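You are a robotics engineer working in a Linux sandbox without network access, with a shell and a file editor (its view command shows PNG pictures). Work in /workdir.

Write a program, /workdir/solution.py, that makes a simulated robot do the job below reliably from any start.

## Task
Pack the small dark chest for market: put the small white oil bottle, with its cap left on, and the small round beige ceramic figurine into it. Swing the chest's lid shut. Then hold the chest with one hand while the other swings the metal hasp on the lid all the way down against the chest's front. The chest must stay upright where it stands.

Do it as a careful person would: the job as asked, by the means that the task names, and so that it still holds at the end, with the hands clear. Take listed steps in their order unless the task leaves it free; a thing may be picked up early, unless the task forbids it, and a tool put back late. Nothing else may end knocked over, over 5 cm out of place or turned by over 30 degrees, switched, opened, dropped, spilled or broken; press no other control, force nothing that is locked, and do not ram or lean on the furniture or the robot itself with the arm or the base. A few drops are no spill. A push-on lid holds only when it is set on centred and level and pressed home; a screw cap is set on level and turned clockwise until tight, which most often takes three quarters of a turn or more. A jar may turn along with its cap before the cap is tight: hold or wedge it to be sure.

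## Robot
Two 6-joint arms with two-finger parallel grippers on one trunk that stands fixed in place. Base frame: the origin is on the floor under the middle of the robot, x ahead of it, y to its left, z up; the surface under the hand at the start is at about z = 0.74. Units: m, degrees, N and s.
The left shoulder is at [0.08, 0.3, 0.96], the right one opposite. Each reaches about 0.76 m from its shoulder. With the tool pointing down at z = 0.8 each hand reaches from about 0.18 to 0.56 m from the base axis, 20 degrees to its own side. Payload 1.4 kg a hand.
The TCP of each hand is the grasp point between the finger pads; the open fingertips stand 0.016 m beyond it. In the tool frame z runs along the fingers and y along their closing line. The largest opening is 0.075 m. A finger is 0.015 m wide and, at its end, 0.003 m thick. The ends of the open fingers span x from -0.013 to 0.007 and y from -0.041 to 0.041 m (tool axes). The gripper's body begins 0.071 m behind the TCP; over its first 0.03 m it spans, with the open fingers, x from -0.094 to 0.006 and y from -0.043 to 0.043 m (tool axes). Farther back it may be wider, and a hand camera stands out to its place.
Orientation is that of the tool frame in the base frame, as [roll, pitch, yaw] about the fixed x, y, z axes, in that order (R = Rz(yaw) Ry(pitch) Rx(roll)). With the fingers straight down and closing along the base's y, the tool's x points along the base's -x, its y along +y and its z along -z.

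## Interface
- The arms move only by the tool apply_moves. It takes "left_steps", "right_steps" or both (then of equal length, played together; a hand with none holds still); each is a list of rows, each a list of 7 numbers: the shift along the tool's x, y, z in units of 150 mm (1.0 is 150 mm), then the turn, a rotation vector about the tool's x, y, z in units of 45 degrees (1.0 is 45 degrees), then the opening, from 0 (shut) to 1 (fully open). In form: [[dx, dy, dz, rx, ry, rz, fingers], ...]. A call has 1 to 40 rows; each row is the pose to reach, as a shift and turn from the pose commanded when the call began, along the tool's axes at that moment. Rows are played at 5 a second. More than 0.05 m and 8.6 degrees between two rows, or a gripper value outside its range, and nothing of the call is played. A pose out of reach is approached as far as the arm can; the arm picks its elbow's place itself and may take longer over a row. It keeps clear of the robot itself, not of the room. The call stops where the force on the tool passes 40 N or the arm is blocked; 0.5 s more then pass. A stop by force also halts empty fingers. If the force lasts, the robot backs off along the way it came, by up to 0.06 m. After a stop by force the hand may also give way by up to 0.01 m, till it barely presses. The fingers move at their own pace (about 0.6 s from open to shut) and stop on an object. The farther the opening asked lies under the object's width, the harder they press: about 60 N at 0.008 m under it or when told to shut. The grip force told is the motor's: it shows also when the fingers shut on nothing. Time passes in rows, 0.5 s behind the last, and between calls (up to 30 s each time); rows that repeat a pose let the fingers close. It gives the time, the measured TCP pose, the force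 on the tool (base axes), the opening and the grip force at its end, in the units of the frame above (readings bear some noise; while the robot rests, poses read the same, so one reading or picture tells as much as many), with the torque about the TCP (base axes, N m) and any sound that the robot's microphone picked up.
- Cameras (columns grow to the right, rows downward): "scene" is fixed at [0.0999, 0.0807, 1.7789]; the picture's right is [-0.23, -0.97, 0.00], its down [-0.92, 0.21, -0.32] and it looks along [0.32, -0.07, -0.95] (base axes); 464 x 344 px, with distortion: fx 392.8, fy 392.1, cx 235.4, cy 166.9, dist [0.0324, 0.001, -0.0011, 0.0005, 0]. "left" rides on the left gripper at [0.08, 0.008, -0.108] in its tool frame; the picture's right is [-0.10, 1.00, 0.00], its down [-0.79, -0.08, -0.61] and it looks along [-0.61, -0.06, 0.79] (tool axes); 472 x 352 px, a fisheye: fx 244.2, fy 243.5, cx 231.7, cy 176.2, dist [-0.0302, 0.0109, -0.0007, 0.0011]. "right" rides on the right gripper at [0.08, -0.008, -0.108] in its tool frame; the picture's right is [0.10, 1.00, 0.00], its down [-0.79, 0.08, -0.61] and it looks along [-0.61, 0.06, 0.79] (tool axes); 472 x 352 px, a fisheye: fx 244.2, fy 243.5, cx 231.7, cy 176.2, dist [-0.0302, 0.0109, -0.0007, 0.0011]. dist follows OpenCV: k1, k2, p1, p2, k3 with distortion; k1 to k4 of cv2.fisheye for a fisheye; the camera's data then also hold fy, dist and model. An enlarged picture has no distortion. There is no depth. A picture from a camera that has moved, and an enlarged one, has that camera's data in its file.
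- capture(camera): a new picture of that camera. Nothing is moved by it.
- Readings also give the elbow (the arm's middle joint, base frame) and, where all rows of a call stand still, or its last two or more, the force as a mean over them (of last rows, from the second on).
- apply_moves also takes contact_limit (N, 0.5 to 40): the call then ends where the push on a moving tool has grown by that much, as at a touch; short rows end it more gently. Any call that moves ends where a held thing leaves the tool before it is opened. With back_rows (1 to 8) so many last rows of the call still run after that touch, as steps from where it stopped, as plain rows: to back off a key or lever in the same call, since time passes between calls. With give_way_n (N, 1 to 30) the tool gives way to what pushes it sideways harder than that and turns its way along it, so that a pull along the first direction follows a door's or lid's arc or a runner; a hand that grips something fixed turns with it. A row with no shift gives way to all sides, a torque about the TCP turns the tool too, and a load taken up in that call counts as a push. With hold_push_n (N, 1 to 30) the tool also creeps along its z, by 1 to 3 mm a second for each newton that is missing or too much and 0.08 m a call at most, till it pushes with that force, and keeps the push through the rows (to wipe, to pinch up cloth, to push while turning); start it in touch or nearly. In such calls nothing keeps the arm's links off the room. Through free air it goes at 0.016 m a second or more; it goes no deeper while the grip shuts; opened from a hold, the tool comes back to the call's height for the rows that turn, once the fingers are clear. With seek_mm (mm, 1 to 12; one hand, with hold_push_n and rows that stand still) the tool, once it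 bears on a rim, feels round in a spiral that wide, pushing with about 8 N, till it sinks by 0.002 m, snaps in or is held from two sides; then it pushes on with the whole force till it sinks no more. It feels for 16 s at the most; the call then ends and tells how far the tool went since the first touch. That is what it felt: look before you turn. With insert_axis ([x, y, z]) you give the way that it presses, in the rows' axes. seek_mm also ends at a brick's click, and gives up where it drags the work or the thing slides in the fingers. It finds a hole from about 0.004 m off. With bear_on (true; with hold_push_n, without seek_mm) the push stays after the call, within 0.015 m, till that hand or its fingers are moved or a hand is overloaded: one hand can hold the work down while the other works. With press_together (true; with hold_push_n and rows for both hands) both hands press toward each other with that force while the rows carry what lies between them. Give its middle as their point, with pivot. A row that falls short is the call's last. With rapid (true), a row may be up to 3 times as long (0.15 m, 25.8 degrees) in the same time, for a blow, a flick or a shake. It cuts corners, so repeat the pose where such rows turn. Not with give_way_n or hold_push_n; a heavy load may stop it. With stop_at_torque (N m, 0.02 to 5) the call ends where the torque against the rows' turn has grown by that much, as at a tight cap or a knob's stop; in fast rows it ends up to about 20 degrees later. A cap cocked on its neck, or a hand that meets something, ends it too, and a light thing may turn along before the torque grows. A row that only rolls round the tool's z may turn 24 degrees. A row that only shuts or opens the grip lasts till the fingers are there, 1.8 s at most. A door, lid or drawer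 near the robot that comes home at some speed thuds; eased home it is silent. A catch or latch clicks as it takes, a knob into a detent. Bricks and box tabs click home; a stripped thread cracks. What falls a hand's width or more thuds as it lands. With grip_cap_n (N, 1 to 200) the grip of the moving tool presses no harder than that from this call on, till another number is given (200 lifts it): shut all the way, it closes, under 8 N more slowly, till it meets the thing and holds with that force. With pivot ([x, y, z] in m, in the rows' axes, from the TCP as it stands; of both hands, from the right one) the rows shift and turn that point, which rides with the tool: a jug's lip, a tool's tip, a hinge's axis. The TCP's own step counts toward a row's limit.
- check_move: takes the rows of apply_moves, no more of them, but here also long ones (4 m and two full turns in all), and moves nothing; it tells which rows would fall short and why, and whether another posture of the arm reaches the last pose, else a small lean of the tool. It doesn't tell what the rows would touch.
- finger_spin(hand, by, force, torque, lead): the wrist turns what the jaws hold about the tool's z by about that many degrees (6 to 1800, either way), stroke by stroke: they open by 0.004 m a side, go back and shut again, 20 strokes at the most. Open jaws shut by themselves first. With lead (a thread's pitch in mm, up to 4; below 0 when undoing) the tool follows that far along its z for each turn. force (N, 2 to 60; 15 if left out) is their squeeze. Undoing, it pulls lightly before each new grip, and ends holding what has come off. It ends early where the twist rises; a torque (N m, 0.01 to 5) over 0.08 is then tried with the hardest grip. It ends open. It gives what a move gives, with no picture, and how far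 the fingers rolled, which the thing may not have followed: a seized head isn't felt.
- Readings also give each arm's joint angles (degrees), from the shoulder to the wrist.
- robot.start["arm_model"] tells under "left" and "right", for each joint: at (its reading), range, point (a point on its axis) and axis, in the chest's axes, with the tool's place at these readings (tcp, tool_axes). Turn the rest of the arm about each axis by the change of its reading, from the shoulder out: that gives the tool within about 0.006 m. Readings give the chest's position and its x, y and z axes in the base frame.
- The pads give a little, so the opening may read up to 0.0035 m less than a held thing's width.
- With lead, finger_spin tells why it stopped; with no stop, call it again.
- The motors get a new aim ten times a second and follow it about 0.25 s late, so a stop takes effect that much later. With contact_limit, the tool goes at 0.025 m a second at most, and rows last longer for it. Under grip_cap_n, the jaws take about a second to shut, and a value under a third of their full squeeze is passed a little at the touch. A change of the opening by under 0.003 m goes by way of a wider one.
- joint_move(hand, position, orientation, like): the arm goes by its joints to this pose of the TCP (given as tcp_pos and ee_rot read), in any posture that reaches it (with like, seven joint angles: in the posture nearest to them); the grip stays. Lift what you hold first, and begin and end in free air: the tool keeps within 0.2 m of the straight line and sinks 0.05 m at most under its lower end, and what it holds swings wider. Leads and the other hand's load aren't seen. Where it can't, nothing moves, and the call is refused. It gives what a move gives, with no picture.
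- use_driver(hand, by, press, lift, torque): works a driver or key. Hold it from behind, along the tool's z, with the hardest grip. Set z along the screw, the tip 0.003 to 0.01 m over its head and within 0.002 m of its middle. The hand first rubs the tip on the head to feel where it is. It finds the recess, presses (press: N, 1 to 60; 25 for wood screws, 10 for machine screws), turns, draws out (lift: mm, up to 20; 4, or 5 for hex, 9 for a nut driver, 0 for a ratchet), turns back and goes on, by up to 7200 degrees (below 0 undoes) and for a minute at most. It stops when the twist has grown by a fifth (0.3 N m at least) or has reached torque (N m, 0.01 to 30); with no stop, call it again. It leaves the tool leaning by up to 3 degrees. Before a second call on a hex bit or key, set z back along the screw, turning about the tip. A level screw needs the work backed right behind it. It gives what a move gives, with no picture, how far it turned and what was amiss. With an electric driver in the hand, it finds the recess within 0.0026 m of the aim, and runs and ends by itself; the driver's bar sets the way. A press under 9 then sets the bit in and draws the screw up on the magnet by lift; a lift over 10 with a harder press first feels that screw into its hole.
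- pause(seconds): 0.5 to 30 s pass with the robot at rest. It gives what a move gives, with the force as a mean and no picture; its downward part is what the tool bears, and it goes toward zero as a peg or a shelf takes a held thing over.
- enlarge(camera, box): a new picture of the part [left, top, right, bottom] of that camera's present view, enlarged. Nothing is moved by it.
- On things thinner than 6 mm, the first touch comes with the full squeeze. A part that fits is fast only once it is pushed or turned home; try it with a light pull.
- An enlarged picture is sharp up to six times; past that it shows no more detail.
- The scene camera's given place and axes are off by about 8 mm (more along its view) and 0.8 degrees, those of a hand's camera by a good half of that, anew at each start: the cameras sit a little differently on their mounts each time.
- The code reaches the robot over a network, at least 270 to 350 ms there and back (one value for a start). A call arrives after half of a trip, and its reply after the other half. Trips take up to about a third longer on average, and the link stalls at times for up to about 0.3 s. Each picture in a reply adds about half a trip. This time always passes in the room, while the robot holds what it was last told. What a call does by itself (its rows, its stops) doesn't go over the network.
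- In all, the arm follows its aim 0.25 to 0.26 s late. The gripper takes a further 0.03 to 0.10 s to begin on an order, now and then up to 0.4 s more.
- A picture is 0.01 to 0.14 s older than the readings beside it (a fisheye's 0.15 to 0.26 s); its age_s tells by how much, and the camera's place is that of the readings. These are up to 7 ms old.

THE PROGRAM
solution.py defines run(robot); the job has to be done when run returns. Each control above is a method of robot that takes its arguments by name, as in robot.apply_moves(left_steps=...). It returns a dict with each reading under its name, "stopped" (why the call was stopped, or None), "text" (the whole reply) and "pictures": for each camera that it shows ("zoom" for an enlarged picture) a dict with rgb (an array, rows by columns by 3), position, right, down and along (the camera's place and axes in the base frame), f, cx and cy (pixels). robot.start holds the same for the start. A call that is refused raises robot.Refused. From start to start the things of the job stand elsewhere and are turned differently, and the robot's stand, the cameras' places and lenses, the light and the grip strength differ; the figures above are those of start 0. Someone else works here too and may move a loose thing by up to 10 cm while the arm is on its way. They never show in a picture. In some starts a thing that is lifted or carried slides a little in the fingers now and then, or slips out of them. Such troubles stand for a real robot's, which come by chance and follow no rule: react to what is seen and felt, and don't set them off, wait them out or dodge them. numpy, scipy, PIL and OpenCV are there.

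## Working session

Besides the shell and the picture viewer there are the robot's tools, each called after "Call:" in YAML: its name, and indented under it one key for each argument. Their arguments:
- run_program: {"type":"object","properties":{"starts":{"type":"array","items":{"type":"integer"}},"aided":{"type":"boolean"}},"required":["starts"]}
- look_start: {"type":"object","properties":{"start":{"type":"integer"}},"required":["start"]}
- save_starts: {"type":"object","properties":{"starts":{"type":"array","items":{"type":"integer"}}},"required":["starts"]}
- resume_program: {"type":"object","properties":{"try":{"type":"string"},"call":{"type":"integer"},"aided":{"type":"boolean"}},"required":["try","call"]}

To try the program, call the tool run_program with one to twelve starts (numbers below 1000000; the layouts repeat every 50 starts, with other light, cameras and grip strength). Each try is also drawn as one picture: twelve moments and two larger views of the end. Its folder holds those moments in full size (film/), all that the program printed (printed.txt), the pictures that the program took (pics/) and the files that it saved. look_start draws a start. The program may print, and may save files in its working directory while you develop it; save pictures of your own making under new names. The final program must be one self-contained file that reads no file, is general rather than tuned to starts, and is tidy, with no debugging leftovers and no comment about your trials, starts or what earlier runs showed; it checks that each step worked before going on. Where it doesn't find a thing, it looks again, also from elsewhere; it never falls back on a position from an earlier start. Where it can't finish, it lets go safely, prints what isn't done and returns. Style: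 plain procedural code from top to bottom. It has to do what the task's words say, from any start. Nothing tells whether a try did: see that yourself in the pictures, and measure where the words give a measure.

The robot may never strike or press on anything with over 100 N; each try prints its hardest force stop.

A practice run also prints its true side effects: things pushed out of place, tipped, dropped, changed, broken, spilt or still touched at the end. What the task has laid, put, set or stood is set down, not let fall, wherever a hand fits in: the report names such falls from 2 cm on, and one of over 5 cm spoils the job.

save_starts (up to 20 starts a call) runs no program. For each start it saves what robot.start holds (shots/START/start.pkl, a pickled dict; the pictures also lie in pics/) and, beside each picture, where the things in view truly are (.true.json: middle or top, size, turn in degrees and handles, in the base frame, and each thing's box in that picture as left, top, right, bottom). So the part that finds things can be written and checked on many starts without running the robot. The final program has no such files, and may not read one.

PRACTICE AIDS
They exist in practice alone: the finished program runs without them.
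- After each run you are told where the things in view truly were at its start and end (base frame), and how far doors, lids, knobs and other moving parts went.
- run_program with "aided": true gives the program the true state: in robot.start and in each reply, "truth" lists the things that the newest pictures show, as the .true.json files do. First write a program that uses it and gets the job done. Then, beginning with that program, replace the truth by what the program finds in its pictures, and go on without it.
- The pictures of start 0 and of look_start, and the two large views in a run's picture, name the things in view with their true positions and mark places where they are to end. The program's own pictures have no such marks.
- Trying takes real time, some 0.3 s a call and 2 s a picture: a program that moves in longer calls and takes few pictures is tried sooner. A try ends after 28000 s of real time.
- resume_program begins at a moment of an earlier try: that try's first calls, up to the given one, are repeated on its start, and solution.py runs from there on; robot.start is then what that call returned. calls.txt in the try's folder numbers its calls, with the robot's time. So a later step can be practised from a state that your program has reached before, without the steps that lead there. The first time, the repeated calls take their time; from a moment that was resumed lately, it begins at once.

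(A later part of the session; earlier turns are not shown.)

```bash
cd /workdir && cat dev/p3_arms.py dev/p4_look.py
```

```text
# ---------------------------------------------------------------- the arms

class Setback(Exception):
    """A step did not work out; the text says what was seen or felt."""


def joints_for(hand, pose):
    """Swing, shoulder, elbow bend, wrist pitch, wrist yaw and roll for a pose; out of reach, the elbow is straight."""
    wrist = out_of(pose, WRIST_IN_TOOL) - ARM_BASE * [1, SIDE[hand], 1]
    axes = yaw(-heading_of(wrist)) @ pose[1]
    pitch, sideways = np.degrees([np.arctan2(axes[0, 2], axes[2, 2]) % (2 * np.pi), np.arcsin(np.clip(axes[1, 2], -1, 1))])
    out = np.hypot(*wrist[:2]) - SHOULDER - LINKS[2] * np.sin(np.radians(pitch))
    up = wrist[2] - LINKS[2] * np.cos(np.radians(pitch))
    bend = np.arccos(np.clip((out ** 2 + up ** 2 - LINKS[0] ** 2 - LINKS[1] ** 2) / (2 * LINKS[0] * LINKS[1]), -1, 1))
    shoulder, bend = np.degrees([np.arctan2(out, up) - np.arctan2(LINKS[1] * np.sin(bend), LINKS[0] + LINKS[1] * np.cos(bend)), bend])
    roll = heading_of(turn([sideways, 0, 0]) @ turn([0, -pitch, 0]) @ axes[:, 0])
    return np.array([heading_of(wrist), shoulder, bend, pitch - shoulder - bend, sideways, roll])


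def pose_for(hand, joints):
    pitches = np.cumsum(joints[1:4])
    reach = [SHOULDER + np.sin(np.radians(pitches)) @ LINKS, 0, np.cos(np.radians(pitches)) @ LINKS]
    axes = yaw(joints[0]) @ turn([0, pitches[2], 0]) @ turn([-joints[4], 0, 0]) @ yaw(joints[5])
    return ARM_BASE * [1, SIDE[hand], 1] + yaw(joints[0]) @ reach - axes @ WRIST_IN_TOOL, axes


def wrist_points(hand, pose):
    """Points on the motor that stands out from the wrist when the tool is at this pose."""
    motor = [(-out, 0.032 * np.cos(a), 0.032 * np.sin(a)) for out in np.linspace(0.035, 0.095, 5) for a in np.radians(range(0, 360, 20))]
    return out_of(pose, WRIST_IN_TOOL + motor @ yaw(joints_for(hand, pose)[5]))


def read_pose(reading, hand):
    return np.array(reading[hand + "_tcp_pos"], float), Rotation.from_euler("xyz", reading[hand + "_ee_rot"], degrees=True).as_matrix()


def true_pose(rig, hand):
    """The hand's reading, corrected by how far off its camera last found it."""
    (position, axes), (shift, swing) = read_pose(rig.reading, hand), rig.drift[hand]
    return position + shift, axes @ swing


def as_read(rig, hand, pose):
    """What the hand will read when it truly is at this pose."""
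    shift, swing = rig.drift[hand]
    return pose[0] - shift, pose[1] @ swing.T


def strain(rig, hand, pose):
    """A cost that grows as a pose stretches the arm or brings a joint near its limit or the hand's camera near the robot's body."""
    pose = as_read(rig, hand, pose)
    joints, camera = joints_for(hand, pose), out_of(pose, CAMERA_IN_TOOL)
    body = 500 * max(camera[0] - BODY_FRONT, camera[2] - BODY_TOP)
    room = np.array([*np.minimum(joints - LOWEST, HIGHEST - joints), joints[2] - LEAST_BEND, body])
    return 0.08 * np.exp(-room / 6).sum() + (room.min() < 0)


def shortfall(rig, hand, pose):
    """How far from a pose the limits of the joints leave the hand."""
    pose = as_read(rig, hand, pose)
    return apart(pose, pose_for(hand, np.clip(joints_for(hand, pose), LOWEST, HIGHEST)))[0]


def within_reach(rig, hand, pose, pivot=(0, 0, 0)):
    """The pose, with the fingers raised or lowered about a point of the tool as far as the arm needs to reach it."""
    leans, axis = range(-60, 51, 3), unit(np.cross(pose[0] - ARM_BASE * [1, SIDE[hand], 1], UP))
    poses = [turned(pose, lean * axis, out_of(pose, pivot)) for lean in leans]
    return poses[np.argmin([strain(rig, hand, leaning) + 0.002 * abs(lean) for lean, leaning in zip(leans, poses)])]


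def in_steps(paths, step, angle):
    """Paths of equal length, cut alike into steps no longer than given, without their first poses."""
    steps = {hand: [] for hand in paths}
    for legs in zip(*(zip(path, path[1:]) for path in paths.values())):
        count = max(1, int(np.ceil(max(max(np.divide(apart(*leg), (step, angle))) for leg in legs))))
        for hand, (start, end) in zip(paths, legs):
            swing = turn_of(start[1].T @ end[1])
            steps[hand] += [(start[0] + part * (end[0] - start[0]), start[1] @ turn(part * swing)) for part in np.arange(1, count + 1) / count]
    return steps


def against_friction(rig, hand, poses):
    """Commands for these poses, with each joint led ahead by what it trails in the direction in which it turns."""
    joints = joints_for(hand, read_pose(rig.reading, hand))
    lead = np.clip(joints_for(hand, rig.command[hand]) - joints, -TRAIL - 1, TRAIL + 1)
    commands = [rig.command[hand]]
    for pose in poses:
        before, joints = joints, np.clip(joints_for(hand, as_read(rig, hand, pose)), LOWEST, HIGHEST)
        lead = np.clip(lead + 3 * (joints - before), np.minimum(lead, -TRAIL), np.maximum(lead, TRAIL))
        commands.append(pose_for(hand, joints + lead))
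    return commands


def play(rig, commands, **options):
    """Send commands, one per row; a move that is stopped or falls short is a setback."""
    had = {hand: rig.command[hand] for hand in commands}
    rows = {hand + "_steps": [[*shift / 0.15, *turn_of(axes) / 45, rig.opening[hand] / FULL_OPENING]
                              for shift, axes in (seen_from(had[hand], pose) for pose in poses)] for hand, poses in commands.items()}
    rig.reading = rig.robot.apply_moves(**{name: np.array(steps).tolist() for name, steps in rows.items()}, **options)
    trouble = rig.reading["stopped"]
    for hand, poses in commands.items():
        reached = read_pose(rig.reading, hand)
        fell_short = f"{hand} hand out of reach" in rig.reading["text"] and apart(reached, poses[-1])[0] > 0.012
        rig.command[hand] = reached if rig.reading["stopped"] or fell_short else poses[-1]
        if fell_short:
            trouble = f"the {hand} hand does not reach that far"
    if trouble:
        if "left the tool" in trouble:
            rig.load = None
        raise Setback(f"a move ended early: {trouble}")


def move(rig, paths, step=FAST):
    """Move one hand or both along straight legs, by about step in each row; where the arm needs it, the fingers lean."""
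    poses = in_steps({hand: [true_pose(rig, hand)] + path for hand, path in paths.items()}, step, 220 * step)
    poses = {hand: [pose if shortfall(rig, hand, pose) < 0.006 else within_reach(rig, hand, pose) for pose in poses[hand]] for hand in paths}
    commands = in_steps({hand: against_friction(rig, hand, poses[hand]) for hand in paths}, 0.048, 8.4)
    for first in range(0, len(next(iter(commands.values()))), 38):
        play(rig, {hand: part + part[-1:] for hand in paths for part in [commands[hand][first:first + 38]]})


def go(rig, hand, path, step=FAST, tolerance=0.004):
    """Move one hand, then make up for what it is still short of the last pose."""
    move(rig, {hand: path}, step)
    for _ in range(3):
        distance, angle = apart(true_pose(rig, hand), path[-1])
        if distance < tolerance and angle < 600 * tolerance:
            break
        move(rig, {hand: path[-1:]}, SLOW)
    note('go', hand, (true_pose(rig, hand)[0] - path[-1][0]) * 1000, apart(true_pose(rig, hand), path[-1])[1], _)  # DEV


def set_fingers(rig, hand, opening, **options):
    rig.opening[hand] = min(opening, FULL_OPENING)
    play(rig, {hand: [rig.command[hand]] * 6}, **options)
    return rig.reading[hand + "_opening"]


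def off_shoulder(hand, pose):
    """The pose, moved outwards where it comes too near the arm's own shoulder."""
    away = (pose[0] - ARM_BASE * [1, SIDE[hand], 1]) * [1, 1, 0]
    return shifted(pose, unit(away) * max(SHOULDER_ROOM - np.linalg.norm(away), 0))


def route(rig, hand, goal, height):
    """A way to the goal that rises to this height and, where it comes near the chest, keeps in front of the open lid."""
    start = true_pose(rig, hand)
    ends = np.maximum(into(rig.chest, [start[0], goal[0]]), [-9, -9, height])
    in_front = np.clip(ends, [-9, -0.17, 0], [-0.03, 0.17, 9])
    needed = (ends[:, 0] > -0.03) & (np.ptp(in_front[:, 1]) > 0.03)
    points = out_of(rig.chest, [ends[0], *in_front[needed], ends[1]])
    parts = np.append(0, np.cumsum(np.linalg.norm(np.diff(points, axis=0), axis=1) + 1e-6))
    way = [(point, start[1] @ turn(part / parts[-1] * turn_of(start[1].T @ goal[1]))) for point, part in zip(points, parts)]
    return [within_reach(rig, hand, off_shoulder(hand, pose)) for pose in way[:1] + in_steps({hand: way}, 0.06, 20)[hand]] + [goal]


def rest_pose(hand):
    """Out of the scene camera's view, high over the table."""
    return np.array([0.22, 0.52 * SIDE[hand], TABLE + 0.22]), aim(45 * SIDE[hand], 20)


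def rest(rig, hand):
    if apart(true_pose(rig, hand), rest_pose(hand))[0] > 0.05:
        move(rig, {hand: route(rig, hand, rest_pose(hand), 0.22)})


# ---------------------------------------------------------------- looking

def as_truly_taken(rig, camera, picture, reading):
    """A picture whose camera was placed by this reading, with that camera put where it now truly is."""
    if camera == "scene":
        return taken_from(picture, chain(rig.mount[camera], camera_frame(picture)))
    in_tool = chain(rig.mount[camera], seen_from(read_pose(reading, camera), camera_frame(picture)))
    return taken_from(picture, chain(true_pose(rig, camera), in_tool))


def whole_view(rig, camera):
    return as_truly_taken(rig, camera, rig.robot.capture(camera=camera)["pictures"][camera], rig.reading)


def close_view(rig, camera, centre, radius):
    lens = as_truly_taken(rig, camera, rig.robot.start["pictures"][camera], rig.robot.start)
    size = np.array(lens["rgb"].shape[1::-1])
    half = min(lens["f"] * np.arctan2(radius, np.linalg.norm(centre - lens["position"])), size[1] / 2 - 1)
    middle = np.clip(project(lens, centre), half, size - half)
    box = [int(edge) for edge in (*(middle - half), *(middle + half))]
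    return as_truly_taken(rig, camera, rig.robot.enlarge(camera=camera, box=box)["pictures"]["zoom"], rig.reading)


def behind_hand(rig, camera, picture, also=()):
    """What a hand itself hides from its camera."""
    if camera == "scene":
        return cover(picture, [], 0)
    opening = rig.reading[camera + "_opening"]
    parts = [finger_points(opening, 1), finger_points(opening, -1), palm_points(), *also]
    return cover(picture, [out_of(true_pose(rig, camera), part) for part in parts], 0.8)


def calibrate(rig, hand):
    """Find how the hand's camera sits on its mount from where it sees the open fingers against the table."""
    side, best = SIDE[hand], 0.0
    outline = finger_outline(FULL_OPENING)
    for place in (None, (-0.02, 0.24 * side, 0.22), (0.0, 0.3 * side, 0.2), (-0.04, 0.17 * side, 0.22)):
        if place is None:
            picture, tool = rig.robot.start["pictures"][hand], read_pose(rig.robot.start, hand)
        else:
            view = within_reach(rig, hand, chain(rig.chest, (np.array(place), aim(10 * side, 5))))
            move(rig, {hand: route(rig, hand, view, 0.22)})
            picture, tool = rig.robot.capture(camera=hand)["pictures"][hand], read_pose(rig.reading, hand)
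        image = lightness(picture)
        _, pose, _ = search(picture, image, lambda eye: outline, [tool], 24, 2)[0]
        pose = shifted(tool, out_of(pose, [0, 0, -0.02]) - out_of(tool, [0, 0, -0.02]))
        for reach in (10, 4):
            pose, share, _ = fit(picture, image, lambda eye: outline, pose, tool, picture["position"], 0.005, 0.4, reach)
        note('mount', hand, seen_from(pose, tool)[0] * 1000, share)  # DEV
        if share > best:
            best, rig.mount[hand] = share, seen_from(pose, tool)
        if best > 0.88:
            break
    rest(rig, hand)
    if best < 0.6:
        raise Setback(f"the {hand} camera does not make out its fingers")


def find_chest(rig):
    """Locate the chest and its lid with the scene camera: near where it was last seen, else anywhere in front of the robot.

    The chest stands level on the table, so how far it seems not to is put down to the camera's mount.
    """
    def best_fit(picture, guesses, lids, span, stride):
        image, fits = lightness(picture), []
        for lid in lids:
            outline = partial(chest_outline, lid=lid)
            for _, pose, guess in search(picture, image, outline, guesses, span, stride)[:4]:
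                pose = stood_like(picture, pose, guess, [0, 0, 0.1])
                fits.append((*fit(picture, image, outline, pose, pose, pose[0], (0.02, 0.02, 0.015), (0.8, 0.8, 10), 2 * stride), lid))
        note('lids', [(f[3], f[1], f[2]) for f in fits[::len(fits) // len(lids)]])  # DEV
        pose, share, _, lid = max(fits, key=lambda result: result[1] * result[2] * (1.15 if result[3] == rig.lid else 1))
        return pose, (np.array([*pose[0][:2], TABLE]), yaw(heading_of(pose[1][:, 0]))), share, lid

    for attempt in range(3):
        guess = rig.chest
        if guess is None or attempt:
            picture = whole_view(rig, "scene")
            guesses = [(np.array([x, y, TABLE]), yaw(angle)) for x in (0.38, 0.58) for y in (-0.2, 0.0, 0.2) for angle in range(-60, 61, 10)]
            guess = best_fit(picture, guesses, {rig.lid, LID_OPEN}, int(0.12 * picture["f"]), 2)[1]
        picture = close_view(rig, "scene", out_of(guess, [0.02, 0, 0.1]), 0.15)
        seen, level, share, lid = best_fit(picture, [guess], (LID_OPEN, 90, 80, 70, 0), 24, 4)
        note('scene chest', level[0] * 1000, heading_of(level[1][:, 0]), share, lid)  # DEV
        if share > 0.62:
            rig.chest, rig.lid, rig.mount["scene"] = level, lid, chain(level, seen_from(seen, rig.mount["scene"]))
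            return
    raise Setback("the chest is not to be seen")


def hasp_looks_down(rig, camera):
    """Whether no other angle of the hasp on the shut lid fits this camera's picture better than flat against the front."""
    picture = close_view(rig, camera, out_of(rig.chest, [-DEPTH - 0.01, 0, 0.125]), 0.06)
    image, hidden, angles = lightness(picture), behind_hand(rig, camera, picture), np.arange(0, HASP_OPEN + 1, 1.5)
    span = 2 if camera == "scene" else 6
    found = [search(picture, np.dstack([image, -image]), hasp_outline, [chain(rig.chest, hasp_frame(0, angle))], span, 2, hidden) for angle in angles]
    scores = np.array([best[0][0] if best else 0.0 for best in found])
    note('hasp', camera, angles[np.argmax(scores)], np.array(scores[:12]), max(scores[12:]))  # DEV
    show(picture, hasp_outline, found[np.argmax(scores)][0][1], hidden)  # DEV
    return scores[angles < HASP_DOWN].max() > scores.max() - 0.3


def sight_chest(rig, hand):
    """Correct the hand's readings by where its camera sees the chest. Tells whether it did see it."""
    outline, picture, tool = partial(chest_outline, lid=rig.lid), whole_view(rig, hand), true_pose(rig, hand)
    load = [out_of(rig.load.pose, part) for part in thing_parts(rig.load.thing)] if rig.load and rig.load.hand == hand else []
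    image, hidden, eye = lightness(picture), behind_hand(rig, hand, picture, load), picture["position"]
    guesses = [turned(rig.chest, roll * unit(rig.chest[0] + 0.1 * UP - eye), eye) for roll in (-4, 0, 4)]
    poses = [rig.chest] + [pose for _, pose, _ in search(picture, image, outline, guesses, 66, 3, hidden)]
    fits = [fit(picture, image, outline, pose, rig.chest, tool[0], 0.012, 4, 8, hidden) for pose in poses]
    pose, share, hits = max(fits, key=lambda result: result[1] * result[2])
    tool, read = chain(rig.chest, seen_from(pose, tool)), read_pose(rig.reading, hand)
    distance, angle = apart(read, tool)
    note('sight chest', hand, (tool[0] - true_pose(rig, hand)[0]) * 1000, turn_of(tool[1] @ true_pose(rig, hand)[1].T), share, hits)  # DEV
    show(picture, outline, pose, hidden)  # DEV
    if share < 0.4 + np.dot(apart(true_pose(rig, hand), tool), (2, 0.012)) or hits < 22 or distance > 0.08 or angle > 20:
        return False
    rig.drift[hand] = tool[0] - read[0], read[1].T @ tool[1]
    return True


def must_sight_chest(rig, hand):
    """Sight the chest, if need be from further back and with the camera looking lower."""
    tool = true_pose(rig, hand)
    for back in (0.0, 0.03, 0.06):
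        if back:
            move(rig, {hand: [within_reach(rig, hand, chain(tool, (-back * UP, turn([0, 300 * back, 0]))))]}, CARRY)
        if sight_chest(rig, hand):
            return
    raise Setback(f"the {hand} camera does not see the chest where it should be")


def settle(rig, hand, pose, step=CARRY, tolerance=0.004):
    """Go to a pose near the chest, and correct it for as long as the hand's camera finds the hand well off."""
    for _ in range(3):
        go(rig, hand, [pose], step, tolerance)
        sight_chest(rig, hand)
        if apart(true_pose(rig, hand), pose)[0] < tolerance + 0.003:
            return


def sight_thing(rig, camera, thing, guesses, leeway, depth_spread, turn_spread, inside=False, least_share=0.48):
    """The thing's pose in a close view, within about leeway of one of the guesses, or None if it is not there.

    Inside the chest, only what shows through its opening counts.
    """
    outline, middle = partial(thing_outline, thing=thing), [0, 0, thing.height / 2]
    centre = np.mean([out_of(guess, middle) for guess in guesses], 0)
    picture = close_view(rig, camera, centre, 0.055 + leeway)
    image, hidden = contrasts(picture, thing), behind_hand(rig, camera, picture)
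    if inside:
        rim = [(x, y, RIM) for x in np.linspace(-1, 1, 5) * (DEPTH - WALL - 0.002) for y in np.linspace(-1, 1, 5) * (WIDTH - WALL - 0.002)]
        hidden |= ~cover(picture, [out_of(rig.chest, rim)], 0)
    span = int(leeway * picture["f"] / np.linalg.norm(centre - picture["position"]))
    fits = []
    for _, pose, guess in [(0, guesses[0], guesses[0])] + search(picture, image, outline, guesses, span, 3, hidden)[:4]:
        for reach in (12, 5):
            pose, share, hits = fit(picture, image, outline, pose, guess, out_of(guess, middle), (leeway, leeway, depth_spread), turn_spread, reach, hidden)
        fits.append((pose, share, hits))
    pose, share, hits = max(fits, key=lambda result: result[1] * result[2])
    note('sight', thing.name, camera, (pose[0] * 1000, pose[1][:, 2]), share, hits, 'inside' if inside else '')  # DEV
    show(picture, outline, pose, hidden)  # DEV
    return pose if share > least_share and hits > 18 else None


def resting_poses(thing, mark_at):
    """The ways in which the thing can rest, upright first; mark_at tells where its coloured mark is if that is at a given height."""
    lying = [(thing.lying[0] * UP, yaw(angle) @ turn([0, thing.lying[1], 0])) for angle in range(0, 360, 20)]
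    marks = [(pose, out_of(pose, thing.mark[1] * UP)) for pose in [(np.zeros(3), np.eye(3))] + lying]
    return [shifted(pose, mark_at(mark[2]) - mark) for pose, mark in marks]


def is_upright(pose):
    return pose[1][2, 2] > 0.7


def at_rest(thing, pose):
    """The pose, turned about the place of the grip until the thing stands upright or lies with its own x pointing down."""
    axes = np.eye(3) if is_upright(pose) else yaw(heading_of(pose[1][:, 2])) @ turn([0, thing.lying[1], 0])
    return out_of(pose, thing.grip_height * UP) - thing.grip_height * axes[:, 2], axes


def is_inside(rig, pose):
    return bool(np.all(abs(into(rig.chest, pose[0])[:2]) < [DEPTH, WIDTH]))


def look_inside(rig, camera, thing):
    """The thing's pose in the open chest as one camera sees it, or None."""
    guesses = resting_poses(thing, lambda height: out_of(rig.chest, [0, 0, FLOOR + height]))
    pose = sight_thing(rig, camera, thing, guesses[:1], 0.05, 0.003, 3, inside=True)
    return pose or sight_thing(rig, camera, thing, guesses[1:], 0.05, 0.005, (5, 5, 8), inside=True)


def look_for(rig, camera, thing):
    """The thing's pose on the table as one camera sees it, or None."""
    picture = whole_view(rig, camera)
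    distance = picture["position"][2] - TABLE - thing.mark[1]
    checked = 0
    for pixel in spots(unlike(picture, thing), thing.mark[0] * picture["f"] / distance):
        guesses = resting_poses(thing, lambda height: at_height(picture, sight_line(picture, pixel), TABLE + height))
        if 0.2 < guesses[0][0][0] < 0.8 and apart(guesses[0], rig.chest)[0] < 0.45 and not is_inside(rig, guesses[0]) and checked < 6:
            checked += 1
            pose = sight_thing(rig, camera, thing, guesses, 0.02, 0.012, (1, 1, 8), least_share=0.55)
            if pose:
                return shifted(pose, (TABLE - min(out_of(pose, np.vstack(thing_parts(thing)))[:, 2])) * UP)
    return None


def find_thing(rig, thing):
    """Look for the thing with the scene camera, then with the hands' cameras from a few places; once lifted, it may be in the chest."""
    def look(camera):
        return (thing.name in rig.lifted and look_inside(rig, camera, thing)) or look_for(rig, camera, thing)

    pose = look("scene")
    for hand, place, heading in [(hand, (x, y * side, 0.22), -turn_in * side) for x, y, turn_in in ((-0.1, 0.17, 0), (-0.01, 0.0, 80), (0.0, 0.26, 0))
                                 for hand, side in SIDE.items()]:
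        if pose:
            break
        view = within_reach(rig, hand, chain(rig.chest, (np.array(place), aim(heading, 0))))
        if strain(rig, hand, view) < 0.5:
            move(rig, {hand: route(rig, hand, view, 0.22)})
            sight_chest(rig, hand)
            pose = look(hand)
            rest(rig, hand)
    if not pose:
        raise Setback(f"the {thing.name} is not to be seen")
    pose = pose if is_inside(rig, pose) else at_rest(thing, pose)
    rig.seen[thing.name] = thing, pose
    rig.first_seen.setdefault(thing.name, pose[0])
    return pose
```

```bash
cd /workdir && cat dev/p5_plan.py
```

```text
# ---------------------------------------------------------------- choosing grips and places

def overlap(rig, points, margin, apart_from):
    """How far sets of points (in the chest's frame) would have to rise to clear the table, the open chest and the other thing.

    Whatever stands there is taken as wider by the margin.
    """
    x, y, z = np.moveaxis(points, -1, 0)
    beside = abs(y) < WIDTH + margin
    hollow = (abs(x) < DEPTH - WALL - margin) & (abs(y) < WIDTH - WALL - margin)
    height = np.where(hollow, FLOOR, RIM * (beside & (abs(x) < DEPTH + margin)))
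    lid = RIM + (x - DEPTH + margin) / np.tan(np.radians(LID_OPEN - 90))
    hasp = np.interp(x + margin, [0.077, 0.105], [0.249, 0.278])
    lid = np.minimum(lid, np.where(abs(y) < HASP_HALF_WIDTH + margin, hasp, 0.24))
    height = np.where(beside & (x > DEPTH - margin) & (x < 0.115 + margin), lid, height)
    for thing, pose in rig.seen.values():
        if thing is not apart_from:
            pose = seen_from(rig.chest, pose)
            radii, levels = np.vstack(thing.rings).T
            for level in np.linspace(0.015, thing.height, 6):
                centre, radius = out_of(pose, [0, 0, level]), np.interp(level - 0.007, levels, radii)
                near = np.hypot(x - centre[0], y - centre[1]) < radius + margin
                height = np.where(near, np.maximum(height, centre[2] + radius * np.hypot(*pose[1][:2, 2])), height)
    return (height - z).max(-1)


def hand_points(opening):
    camera = [(x, y, z) for x in (0.065, 0.1) for y in (-0.025, 0.025) for z in (-0.095, -0.135)]
    return np.vstack([finger_points(opening, 1), finger_points(opening, -1), palm_points(), camera])


def plan_release(rig, hand, thing, held, opening):
    """The tool's pose in which a thing held like this comes nearest to standing on the chest's floor, with a cost.

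    The thing goes to its own spot, unless something is in the way there.
    """
    body = out_of(held, np.vstack(thing_parts(thing))[::2])
    points = np.vstack([hand_points(opening + RELEASE), body])
    upright = turn(turn_between(aim(0, 30) @ held[1][:, 2], UP)) @ aim(0, 30)
    shifts = np.array([(x, y, 0) for x in np.arange(-0.016, 0.009, 0.004) for y in np.arange(-0.004, 0.009, 0.004)])
    best = np.inf, None
    for spot, extra in ((thing.spot, 0), (thing.spot * [1, -1.3], 0.04)):
        for heading, lean in product((0, -5, 5, -10, 10, *range(20, 91, 14), *range(-20, -91, -14)), (0, -4, 4, -8, 8, -12, 12)):
            axes = yaw(heading) @ turn([0, -lean, 0]) @ upright
            middle = axes @ out_of(held, [0, 0, thing.height / 2])
            position = np.array([*spot - middle[:2], FLOOR - (body @ axes.T)[:, 2].min()])
            way_in = [chain(rig.chest, (position + height * UP, axes)) for height in (0.01, 0.08)]
            cost = extra + 0.0006 * abs(lean) + strain(rig, hand, way_in[0]) + 0.3 * strain(rig, hand, way_in[1])
            if cost < best[0]:
                wrist = into(rig.chest, wrist_points(hand, chain(rig.chest, (position, axes))))
                placed = np.vstack([out_of((position, axes), points), wrist]) + shifts[:, None]
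                falls = [np.maximum(overlap(rig, placed, margin, thing), 0) for margin in (0.0025, 0.006)]
                costs = cost + 0.7 * falls[0] + 0.3 * falls[1] + 0.3 * np.linalg.norm(shifts, axis=1)
                choice = costs.argmin()
                if costs[choice] < best[0]:
                    best = costs[choice], chain(rig.chest, (position + shifts[choice] + falls[0][choice] * UP, axes))
    return best


def crowding(rig, hand, pose, points, thing):
    """A cost for how close the wrist and these points of the tool come to the table, the chest or the other thing."""
    placed = into(rig.chest, np.vstack([out_of(pose, points), wrist_points(hand, pose)]))
    return sum(cost * (overlap(rig, placed, margin, thing) > 0) for margin, cost in ((0.004, 0.5), (0.012, 0.02), (0.025, 0.005)))


def outward(hand, point):
    return heading_of(point - ARM_BASE * [1, SIDE[hand], 1])


def plan_set_down(rig, hand, thing, held, near):
    """The tool's pose in which a thing held like this stands on the table, near a point or where it first stood, with a cost.

    Where the hand cannot stand it up, it is laid crosswise to the arm: from there it can.
    """
    body = out_of(held, np.vstack(thing_parts(thing))[::2])
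    points = np.vstack([hand_points(thing.grip_width + CLEARANCE), body])
    slant = np.degrees(np.arctan2(-held[1][0, 2], -held[1][2, 2]))
    spots = [near[:2] + shift for shift in ((0, 0), (0.02, 0.045), (0.02, -0.045))] + [rig.first_seen[thing.name][:2]]
    best = np.inf, None
    for lean, spot, swing in product((0, 8, thing.most_lean, thing.lying[1]), spots, range(-105, 106, 15)):
        cost = 0.1 * np.linalg.norm(spot - near[:2]) + (0.001 * lean + 0.00005 * abs(swing) if lean < 45 else 0.15 + 0.001 * abs(abs(swing) - 90))
        if cost < best[0]:
            axes = aim(outward(hand, np.append(spot, 0)) + swing, slant - lean * np.sign(slant))
            middle = axes @ out_of(held, [0, 0, thing.height / 2])
            pose = np.array([*spot - middle[:2], TABLE - (body @ axes.T)[:, 2].min()]), axes
            cost += strain(rig, hand, pose)
            if cost < best[0]:
                best = min(best, (cost + crowding(rig, hand, shifted(pose, 0.002 * UP), points, thing), pose), key=lambda option: option[0])
    return best


def grip_on(thing, place, heading, tilt):
    """The tool's pose for a grip, given in the thing's frame; on a lying thing it is raised for the fingertips to clear the table."""
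    axes = place[1] @ aim(heading, tilt)
    grip = out_of(place, [0, 0, thing.grip_height]) - axes @ PADS, axes
    ground = out_of(place, np.vstack(thing_parts(thing)))[:, 2].min()
    lowest = out_of(grip, hand_points(thing.grip_width + CLEARANCE))[:, 2].min()
    return shifted(grip, np.clip(ground + 0.003 - lowest, 0, 0.008) * UP)


def plan_grip(rig, thing, place, hands):
    """The hand and the pose with which the thing is best picked up: to go into the chest if it stands, else to be stood up."""
    points = hand_points(thing.grip_width + CLEARANCE)
    level = shifted(place, (TABLE - out_of(place, np.vstack(thing_parts(thing)))[:, 2].min()) * UP)
    middle = out_of(place, [0, 0, thing.height / 2])
    options = []
    for hand, tilt in product(hands, range(25, 56, 5) if is_upright(place) else (62, 70, 78, 86, 100, 115, 130, -50, -60, -70, -85)):
        if is_upright(place):
            later, _ = plan_release(rig, hand, thing, seen_from(grip_on(thing, place, 0, tilt), place), thing.grip_width)
            headings = [(outward(hand, middle) + swing, 0.00005 * abs(swing)) for swing in range(-75, 76, 15)]
        else:
            later, _ = plan_set_down(rig, hand, thing, seen_from(grip_on(thing, place, 180 * (tilt < 0), tilt), place), middle)
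            headings = [(180 * (tilt < 0) + lean, 0.001 * abs(lean)) for lean in range(-24, 25, 8)]
        for heading, cost in headings:
            grip = grip_on(thing, place, heading, tilt)
            cost += later + strain(rig, hand, grip) + crowding(rig, hand, shifted(grip, level[0] - place[0]), points, thing)
            options.append((cost, hand, grip, tilt))
    cost, hand, grip, tilt = min(options, key=lambda option: option[0])
    note('plan grip', thing.name, hand, cost, joints_for(hand, grip), heading_of(grip[1][:, 2]), tilt)  # DEV
    if cost > 0.5:
        raise Setback(f"no hand can get at the {thing.name}")
    return hand, grip


def easiest(rig, hand, path_for, headings, tilts):
    """Of the paths for these headings (turned towards the other arm) and tilts, the one that suits the arm best; earlier ones are preferred."""
    options = []
    for rank, heading in enumerate(headings):
        for order, tilt in enumerate(tilts):
            path = [chain(rig.chest, pose) for pose in path_for(SIDE[hand], aim(-SIDE[hand] * heading, tilt))]
            options.append((max(strain(rig, hand, pose) for pose in path) + 0.004 * (rank + order), path))
    return min(options, key=lambda option: option[0])


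def pushing_lid(side, axes):
    """Shut fingers reach behind the lid's side edge and push it over."""
    points = [out_of(lid_frame(angle), [-0.075, WIDTH * side, 0.036]) for angle in LID_ANGLES]
    points[0] = points[0] + [0.028, 0, 0]
    return [(point - axes @ [0, 0, -0.012], axes) for point in points]


def lowering_lid(side, axes):
    """Shut fingers, laid flat under the raised hasp, go ahead of the pushed lid, take its weight and let it down."""
    axes = axes @ yaw(-90 * side)
    angles = [*np.minimum(LID_ANGLES - 9, 70), *range(40, -11, -5)]
    points = [out_of(hasp_frame(angle, HASP_OPEN), [0.002, 0, -0.038]) for angle in angles]
    return [(point - axes @ [-0.017, -0.005 * side, 0.004], axes) for point in points + [points[-1] + [0, 0.06 * side, 0]]]


def holding_chest(side, axes):
    """Open fingers over the chest's top back corner: one lies against the back wall, the other on the lid."""
    axes = min((axes @ yaw(roll) for roll in range(-90, 91, 2)), key=lambda rolled: abs(rolled[:, 0] @ unit(np.array([-0.038, 0, 0.065]))))
    fingers = sorted((finger_points(FULL_OPENING, finger) @ axes.T for finger in (1, -1)), key=lambda points: points[:, 2].mean())
    position = np.array([DEPTH, side * (WIDTH - 0.025), RIM]) - fingers[0][np.argmin(side * fingers[0][:, 1])]
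    along, above = np.array(LID_SECTION).T
    for _ in range(2):
        lower, upper = (points[abs(points[:, 1]) < WIDTH] for points in (fingers[0] + position, fingers[1] + position))
        position[0] += DEPTH - lower[:, 0].min()
        position[2] += (RIM + 0.001 + np.interp(DEPTH - upper[:, 0], along, above) - upper[:, 2]).max()
    return [(position + shift, axes) for shift in ([0.025, 0.06 * side, 0.025], [0.02, 0, 0.02], [-0.002, 0, 0], [-0.003, 0, -0.015])]


def swinging_hasp(side, axes):
    """A fingertip comes down on the hasp from above and leads it most of the way round its pivot."""
    points = [out_of(hasp_frame(0, angle), [-0.003, 0, -0.036]) for angle in range(125, 19, -15)]
    return [(point - axes @ TIP, axes) for point in [points[0] + [0, 0, 0.035]] + points]


def pressing_hasp(side, axes):
    """The finger's slanted edge pushes the hasp's lip straight at the chest's front."""
    lip = out_of(hasp_frame(0, 0), [-HASP_LIP, 0, -HASP_LENGTH])
    return [(lip + shift - axes @ [-0.014, 0, 0.007], axes) for shift in ([-0.045, 0, 0.02], [-0.04, 0, 0], [0.003, 0, 0])]


def plan_closing(rig, front, back):
    """The cost and the paths for shutting the lid and the hasp with one hand in front of the chest and the other at its back."""
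    plans = {"push": easiest(rig, back, pushing_lid, (65, 75, 55, 45), (70, 80, 60, 90, 50)),
             "hold": easiest(rig, back, holding_chest, (70, 80, 60, 50, 40), (80, 90, 70, 60)),
             "lower": easiest(rig, front, lowering_lid, (48, 56, 40, 64), (85, 77, 70)),
             "swing": easiest(rig, front, swinging_hasp, (35, 25, 45, 55, 65), (50, 60, 70, 40)),
             "press": easiest(rig, front, pressing_hasp, (35, 25, 45, 55, 65), (55, 62, 70, 50))}
    return SimpleNamespace(cost=sum(cost for cost, _ in plans.values()), front=front, back=back,
                           costs={name: round(float(cost), 3) for name, (cost, _) in plans.items()},  # DEV
                           **{name: path for name, (_, path) in plans.items()})
```

```bash
cd /workdir && cat dev/p6_job.py dev/tail.py; cat sm.py
```

```text
# ---------------------------------------------------------------- the job

def get_ready(rig):
    """Clear the scene camera's view, find the chest, learn how the hands' cameras sit and find the two things."""
    move(rig, {hand: [shifted(true_pose(rig, hand), (TABLE + 0.2 - true_pose(rig, hand)[0][2]) * UP), rest_pose(hand)] for hand in SIDE})
    find_chest(rig)
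    for hand in SIDE:
        calibrate(rig, hand)
    for thing in (BOTTLE, FIGURINE):
        find_thing(rig, thing)


def pick_up(rig, thing, place):
    hand, grip = plan_grip(rig, thing, place, SIDE)
    rig.opening[hand] = thing.grip_width + CLEARANCE
    move(rig, {hand: route(rig, hand, within_reach(rig, hand, shifted(grip, 0.09 * UP)), 0.2)})
    sight_chest(rig, hand)
    place = sight_thing(rig, hand, thing, [place], 0.035, 0.008, (2, 2, 8))
    if place is None:
        raise Setback(f"the {thing.name} is no longer where it was seen")
    place = at_rest(thing, place)
    rig.seen[thing.name] = thing, place
    _, grip = plan_grip(rig, thing, place, [hand])
    for height in (0.035, 0.0):
        go(rig, hand, [shifted(grip, height * UP)], CARRY)
        seen = sight_thing(rig, hand, thing, [place], 0.015, 0.006, 2)
        if seen is None:
            raise Setback(f"the {thing.name} is no longer where it was seen")
        grip, place = shifted(grip, out_of(seen, [0, 0, thing.grip_height]) - out_of(place, [0, 0, thing.grip_height])), seen
    go(rig, hand, [grip], SLOW, 0.002)
    held = seen_from(true_pose(rig, hand), place)
    width = set_fingers(rig, hand, 0.0, grip_cap_n=GRIP_FORCE)
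    note('gripped', width, held[0] * 1000, held[1][:, 2])  # DEV
    if abs(width - thing.grip_width) > 0.009:
        set_fingers(rig, hand, thing.grip_width + CLEARANCE)
        raise Setback(f"the fingers closed to {1000 * width:.0f} mm, which does not fit the {thing.name}")
    rig.load = SimpleNamespace(hand=hand, thing=thing, pose=shifted(held, [0, -out_of(held, [0, 0, thing.grip_height])[1], 0]))
    rig.lifted.add(thing.name)
    move(rig, {hand: [shifted(grip, 0.03 * UP)]}, SLOW)
    check_load(rig)


def check_load(rig):
    """Make sure that the fingers still hold their thing, and see how it now sits in them."""
    load = rig.load
    if rig.reading[load.hand + "_opening"] < 0.004:
        rig.load = None
        raise Setback(f"the {load.thing.name} has slipped out of the fingers")
    tool = true_pose(rig, load.hand)
    seen = sight_thing(rig, load.hand, load.thing, [chain(tool, load.pose)], 0.008, 0.006, 2.5)
    if seen is not None:
        note('held', (seen_from(tool, seen)[0] - load.pose[0]) * 1000, seen_from(tool, seen)[1][:, 2], rig.reading[load.hand + "_opening"])  # DEV
        load.pose = seen_from(tool, seen)


def let_go(rig, opening):
    """Open the fingers and take the hand straight up and away."""
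    load, tool = rig.load, true_pose(rig, rig.load.hand)
    rig.seen[load.thing.name], rig.load = (load.thing, chain(tool, load.pose)), None
    note('letgo', load.thing.name)  # DEV
    set_fingers(rig, load.hand, opening)
    move(rig, {load.hand: [shifted(tool, 0.1 * UP)]}, 0.01)
    sight_chest(rig, load.hand)  # DEV
    rest(rig, load.hand)


def set_down(rig):
    """Put the held thing back on the table, upright if the hand can."""
    hand, thing = rig.load.hand, rig.load.thing
    near = out_of(rig.seen[thing.name][1], thing.height / 2 * UP)
    _, release = plan_set_down(rig, hand, thing, rig.load.pose, near)
    height = 0.11 if apart(true_pose(rig, hand), release)[0] < 0.11 else 0.24
    move(rig, {hand: route(rig, hand, shifted(release, 0.03 * UP), height)}, CARRY)
    sight_chest(rig, hand)
    check_load(rig)
    cost, release = plan_set_down(rig, hand, thing, rig.load.pose, near)  # DEV
    note('set down', cost, chain(release, rig.load.pose)[0] * 1000, chain(release, rig.load.pose)[1][:, 2], joints_for(hand, release))  # DEV
    _, release = plan_set_down(rig, hand, thing, rig.load.pose, near)
    go(rig, hand, route(rig, hand, shifted(release, 0.02 * UP), true_pose(rig, hand)[0][2] - TABLE), 0.01)
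    go(rig, hand, [shifted(release, -0.003 * UP)], 0.003)
    let_go(rig, thing.grip_width + CLEARANCE)


def put_in(rig):
    hand, thing = rig.load.hand, rig.load.thing
    width = rig.reading[hand + "_opening"]
    _, release = plan_release(rig, hand, thing, rig.load.pose, width)
    base = chain(release, rig.load.pose)[0][2] - TABLE
    above = within_reach(rig, hand, shifted(release, (RIM + 0.045 - base) * UP), rig.load.pose[0])
    move(rig, {hand: route(rig, hand, above, above[0][2] - TABLE)}, CARRY)
    must_sight_chest(rig, hand)
    settle(rig, hand, within_reach(rig, hand, shifted(release, (RIM + 0.03 - base) * UP), rig.load.pose[0]), 0.01)
    check_load(rig)
    _, release = plan_release(rig, hand, thing, rig.load.pose, width)
    note('release', into(rig.chest, chain(release, rig.load.pose)[0]) * 1000, heading_of(release[1][:, 2]), np.degrees(np.arccos(-release[1][2, 2])))  # DEV
    for height in (RIM + 0.012 - base, 0.08):
        settle(rig, hand, within_reach(rig, hand, shifted(release, height * UP), rig.load.pose[0]), 0.01, 0.003)
    for height in (0.04, 0.012):
        settle(rig, hand, shifted(release, height * UP), 0.01, 0.003)
    go(rig, hand, [release], SLOW, 0.003)
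    sight_chest(rig, hand)  # DEV
    let_go(rig, rig.reading[hand + "_opening"] + RELEASE)


def pack(rig, thing):
    """Go on until the thing is seen in the chest; one that has fallen over is stood up first."""
    for _ in range(5):
        if rig.load is None:
            find_chest(rig)
            place = find_thing(rig, thing)
            if is_inside(rig, place):
                return
            pick_up(rig, thing, place)
        if is_upright(rig.seen[thing.name][1]):
            put_in(rig)
        else:
            set_down(rig)
    raise Setback(f"the {thing.name} is not in the chest")


def choose_roles(rig):
    plan = min((plan_closing(rig, *hands) for hands in (("right", "left"), ("left", "right"))), key=lambda plan: plan.cost)
    note('roles', plan.front, plan.costs)  # DEV
    return plan


def along_chest(rig, pose, shift):
    return shifted(pose, rig.chest[1] @ shift)


def shut_lid(rig):
    find_chest(rig)
    if rig.lid == 0:
        return
    plan = choose_roles(rig)
    front, back = plan.front, plan.back
    for hand, first, shifts in ((back, plan.push[0], ([0.01, 0.1 * SIDE[back], 0.02], [0.01, 0.04 * SIDE[back], 0.0])),
                                (front, plan.lower[0], ([-0.06, 0.03 * SIDE[front], 0.0],))):
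        rig.opening[hand] = 0.0
        for shift in shifts:
            staging = within_reach(rig, hand, along_chest(rig, first, shift))
            move(rig, {hand: route(rig, hand, staging, 0.2) if shift is shifts[0] else [staging]})
            must_sight_chest(rig, hand)
        go(rig, hand, [first], CARRY)
    move(rig, {back: plan.push[1:], front: plan.lower[1:len(plan.push)]}, SLOW)
    move(rig, {back: [along_chest(rig, plan.push[-1], [0.02, 0.1 * SIDE[back], 0.02])]})
    move(rig, {front: plan.lower[len(plan.push):-5]}, SLOW)
    move(rig, {front: plan.lower[-5:-2]}, CREEP)
    move(rig, {front: plan.lower[-2:]}, CARRY)
    for hand in SIDE:
        rest(rig, hand)
    find_chest(rig)
    if rig.lid:
        raise Setback("the lid is still open")


def bear_on_chest(rig, hand, pose):
    """Lower the hand towards a pose inside the lid, and on until the chest is felt to keep it from there."""
    for depth in (0.0, 0.008, 0.016, 0.024):
        move(rig, {hand: [shifted(pose, -depth * UP)]}, SLOW)
        note('hold', (true_pose(rig, hand)[0] - pose[0] + depth * UP) * 1000, np.array(rig.reading[hand + "_wrist_force"]))  # DEV
        if true_pose(rig, hand)[0][2] - pose[0][2] + depth > 0.01:
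            return
    raise Setback(f"the {hand} hand does not come to bear on the chest")


def press_hasp(rig, hand, path, depth):
    """Push the hasp home, by this much deeper than planned. Tells whether the hand's camera then sees it down."""
    go(rig, hand, path[1:2], SLOW, 0.002)
    move(rig, {hand: [along_chest(rig, path[2], [depth, 0, 0])]}, 0.004)
    note('press', (true_pose(rig, hand)[0] - path[2][0]) * 1000)  # DEV
    move(rig, {hand: path[1:2]}, CARRY)
    sight_chest(rig, hand)
    return hasp_looks_down(rig, hand)


def swing_hasp(rig):
    find_chest(rig)
    rig.opening = dict.fromkeys(SIDE, 0.0)
    plan = choose_roles(rig)
    front, back = plan.front, plan.back
    rig.opening[back] = FULL_OPENING
    move(rig, {back: route(rig, back, plan.hold[0], 0.22)})
    must_sight_chest(rig, back)
    settle(rig, back, plan.hold[1])
    move(rig, {front: route(rig, front, within_reach(rig, front, along_chest(rig, plan.swing[0], [-0.03, 0, 0])), 0.22)})
    must_sight_chest(rig, front)
    settle(rig, front, plan.swing[0])
    go(rig, back, plan.hold[2:3], SLOW)
    bear_on_chest(rig, back, plan.hold[3])
    set_fingers(rig, back, HOLD_OPENING, grip_cap_n=HOLD_FORCE)
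    note('squeeze', rig.reading[back + "_opening"], rig.reading[back + "_finger_force"], (true_pose(rig, back)[0] - plan.hold[3][0]) * 1000, np.array(rig.reading[back + "_wrist_force"]))  # DEV
    halt('held')  # DEV
    move(rig, {front: plan.swing[1:]}, SLOW)
    halt('swung')  # DEV
    go(rig, front, plan.press[:2], CARRY)
    sight_chest(rig, front)
    is_down = any(press_hasp(rig, front, plan.press, depth) for depth in (0.0, 0.003, 0.006))
    halt('pressed')  # DEV
    set_fingers(rig, back, FULL_OPENING)
    move(rig, {back: plan.hold[1::-1]}, CARRY)
    for hand in SIDE:
        rest(rig, hand)
    find_chest(rig)
    if not (is_down and hasp_looks_down(rig, "scene")):
        raise Setback("the hasp still stands off the chest's front")


def back_off(rig):
    """After a setback, take the hands up and out of the way; one that carries something stays high near the chest."""
    for hand in SIDE:
        tool = true_pose(rig, hand)
        if rig.load and rig.load.hand == hand:
            move(rig, {hand: [within_reach(rig, hand, shifted(tool, (TABLE + 0.25 - tool[0][2]) * UP))]}, CARRY)
        elif rig.chest is not None:
            if tool[1][2, 2] > -0.6 and strain(rig, hand, chain(tool, (-0.04 * UP, np.eye(3)))) < 0.5:
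                move(rig, {hand: [chain(tool, (-0.04 * UP, np.eye(3)))]}, CARRY)
            rest(rig, hand)


def give_up(rig):
    """Set down whatever is held and take the hands away."""
    for step in (back_off, set_down, back_off):
        try:
            if rig.load or step is back_off:
                step(rig)
        except (Setback, rig.robot.Refused) as setback:
            print(f"letting go: {setback}")


def run(robot):
    robot = watched(robot)  # DEV
    rig = SimpleNamespace(robot=robot, reading=robot.start, chest=None, lid=LID_OPEN, seen={}, first_seen={}, lifted=set(), load=None,
                          command={hand: read_pose(robot.start, hand) for hand in SIDE},
                          opening={hand: FULL_OPENING for hand in SIDE},
                          drift={hand: (np.zeros(3), np.eye(3)) for hand in SIDE},
                          mount={camera: (np.zeros(3), np.eye(3)) for camera in (*SIDE, "scene")})
    robot.rig = rig  # DEV
    steps = [("finding the things", get_ready, ()), ("packing the bottle", pack, (BOTTLE,)), ("packing the figurine", pack, (FIGURINE,)),
             ("shutting the lid", shut_lid, ()), ("swinging the hasp down", swing_hasp, ())]
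    for number, (name, step, arguments) in enumerate(steps):
        note('=====', name)  # DEV
        for attempt in range(ATTEMPTS):
            try:
                if attempt:
                    back_off(rig)
                step(rig, *arguments)
                break
            except (Setback, robot.Refused) as setback:
                print(f"{name}: {setback}")
                note('!!!!!', name, str(setback))  # DEV
        else:
            give_up(rig)
            print("Not done:", ", ".join(name for name, _, _ in steps[number:]))
            return
    print("Done.")


import pickle, time
DEV = SimpleNamespace(n=0, shown=0, log=[], state=None, t=0.0)
def fmt(a):
    if isinstance(a, (tuple, list)): return '(' + ' '.join(fmt(x) for x in a) + ')'
    if isinstance(a, np.ndarray): return '[' + ' '.join(('%.1f' if abs(a).max() > 2 else '%.3f') % x for x in a.ravel()) + ']'
    if isinstance(a, (float, np.floating)): return '%.3g' % a
    return str(a)
HALT = None
class Halt(Exception): pass
def halt(name):
    if name == HALT: raise Halt
def note(*a):
    open('notes.txt', 'a').write('%d t%.0f ' % (DEV.n, DEV.t) + ' '.join(fmt(x) for x in a) + '\n')
def show(pic, outline, pose, hidden):
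    im = (255 * (pic['rgb'] / 255.) ** .65).astype('uint8')
    if hidden is not None: im[hidden, 0] = np.minimum(255, im[hidden, 0].astype(int) + 30)
    if pose is not None:
        for p in draw_outline(pic, outline, pose, hidden)[1]: cv2.circle(im, tuple(np.round(p * 8).astype(int)), 7, (0, 255, 0), -1, cv2.LINE_AA, 3)
    cv2.putText(im, str(DEV.n), (4, 20), 0, .7, (255, 255, 0), 2)
    cv2.imwrite('v%03d.jpg' % DEV.n, im[..., ::-1])
_sight_thing = sight_thing
def sight_thing(rig, *a, **k):
    pickle.dump((DEV.n + 1, a, k), open('sights.pkl', 'ab'))
    return _sight_thing(rig, *a, **k)
class watched:
    def __init__(s, robot):
        s.rb = robot; s.start = robot.start; s.Refused = robot.Refused; s.rig = None; s.T = {}; s.last = {}
        s.keep('start', {}, robot.start)
    def keep(s, name, k, r):
        state = None if s.rig is None else {a: b for a, b in vars(s.rig).items() if a not in ('robot', 'reading')}
        pickle.dump((DEV.n, name, k, dict(r, pictures={}) if name == 'apply_moves' else r, state), open('log.pkl', 'ab'))
        DEV.t = r.get('time', DEV.t)
        for l in r.get('text', '').split('\n'):
            if 'heard' in l or 'out of reach' in l: note('SOUND', l[:250])
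        if r.get('stopped'): note('STOP', r['stopped'])
        s.T.update({t['name']: t for t in r.get('truth', [])})
        if 'small dark chest' in s.T:
            c = s.T['small dark chest']; R = yaw(c['yaw'] + 90); C = (np.array([*c['centre'][:2], TABLE]) + R @ [0.006, 0, 0], R)
            now = {'chest': '%s yaw %s tilt %s' % (fmt(C[0] * 1000), c['yaw'] + 90, c['tilt'])}
            for n, key in (('small oil bottle', 'bottle'), ('cream hen figurine', 'fig')):
                if n in s.T: now[key] = '%s tilt %s' % (fmt(into(C, s.T[n]['centre']) * 1000), s.T[n]['tilt'])
            for n in ('chest lid', 'chest hasp'):
                if n in s.T: now[n[6:]] = str(s.T[n]['now'])
            new = {a: b for a, b in now.items() if s.last.get(a) != b}; s.last = now
            if new: note('      TRUTH', *[a + ' ' + b for a, b in new.items()])
    def __getattr__(s, name):
        def call(**k):
            r = getattr(s.rb, name)(**k); DEV.n += 1; s.keep(name, k, r)
            return r
        return call
"short summary of runs: python3 sm.py PREFIX"
import sys,glob,re
for d in sorted(glob.glob('/workdir/runs/%s_start*'%sys.argv[1]),key=lambda d:int(d.split('start')[-1])):
    N=open(d+'/notes.txt',errors='ignore').read().splitlines(); out=[]; tilt=0; chest=[]; z={}; 
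    for l in N:
        w=l.split(); n=w[0]
        if 'TRUTH' in l:
            m=re.search(r'chest \[(\S+) (\S+) \S+\] yaw (\S+) tilt (\d+)',l)
            if m:
                chest.append((float(m[1]),float(m[2]),float(m[3])))
                if int(m[4])>tilt: tilt=int(m[4]); out.append('TILT%d@%s'%(tilt,n))
            for k in('bottle','fig'):
                m=re.search(k+r' \[(\S+) (\S+) (\S+)\] tilt (\d+)',l)
                if m: z[k]=(float(m[3]),int(m[4]))
        elif '!!!!!' in l: out.append('\n   !%s %s\n  '%(n,l.split('!!!!!')[1][:150]))
        elif 'SOUND' in l: out.append('%s@%s'%('thud' if 'thud' in l else l[l.find('(row'):][:90],n))
        elif w[2]=='release': out.append('rel'+''.join(l.split('release')[1].replace('.0','')))
        elif w[2]=='letgo': k='bottle' if w[3]=='bottle' else 'fig'; out.append('z%.0f/t%d'%(z[k][0]-(48 if k=='bottle' else 44),z[k][1]) if k in z else '')
        elif w[2]=='hold': out.append('hold'+l.split('hold')[1].split(']')[0]+']')
        elif w[2]=='hasp': out.append('h'+w[4])
        elif w[2]=='set': out.append('\n   setdown@'+n+l.split('down')[1][:80]+'\n  ')
    mv=max((abs(c[0]-chest[0][0])+abs(c[1]-chest[0][1]) for c in chest),default=0)
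    print(d.split('/')[-1],open(d+'/printed.txt').read().splitlines()[-1][:40],'moved%.0f'%mv,*out)
```

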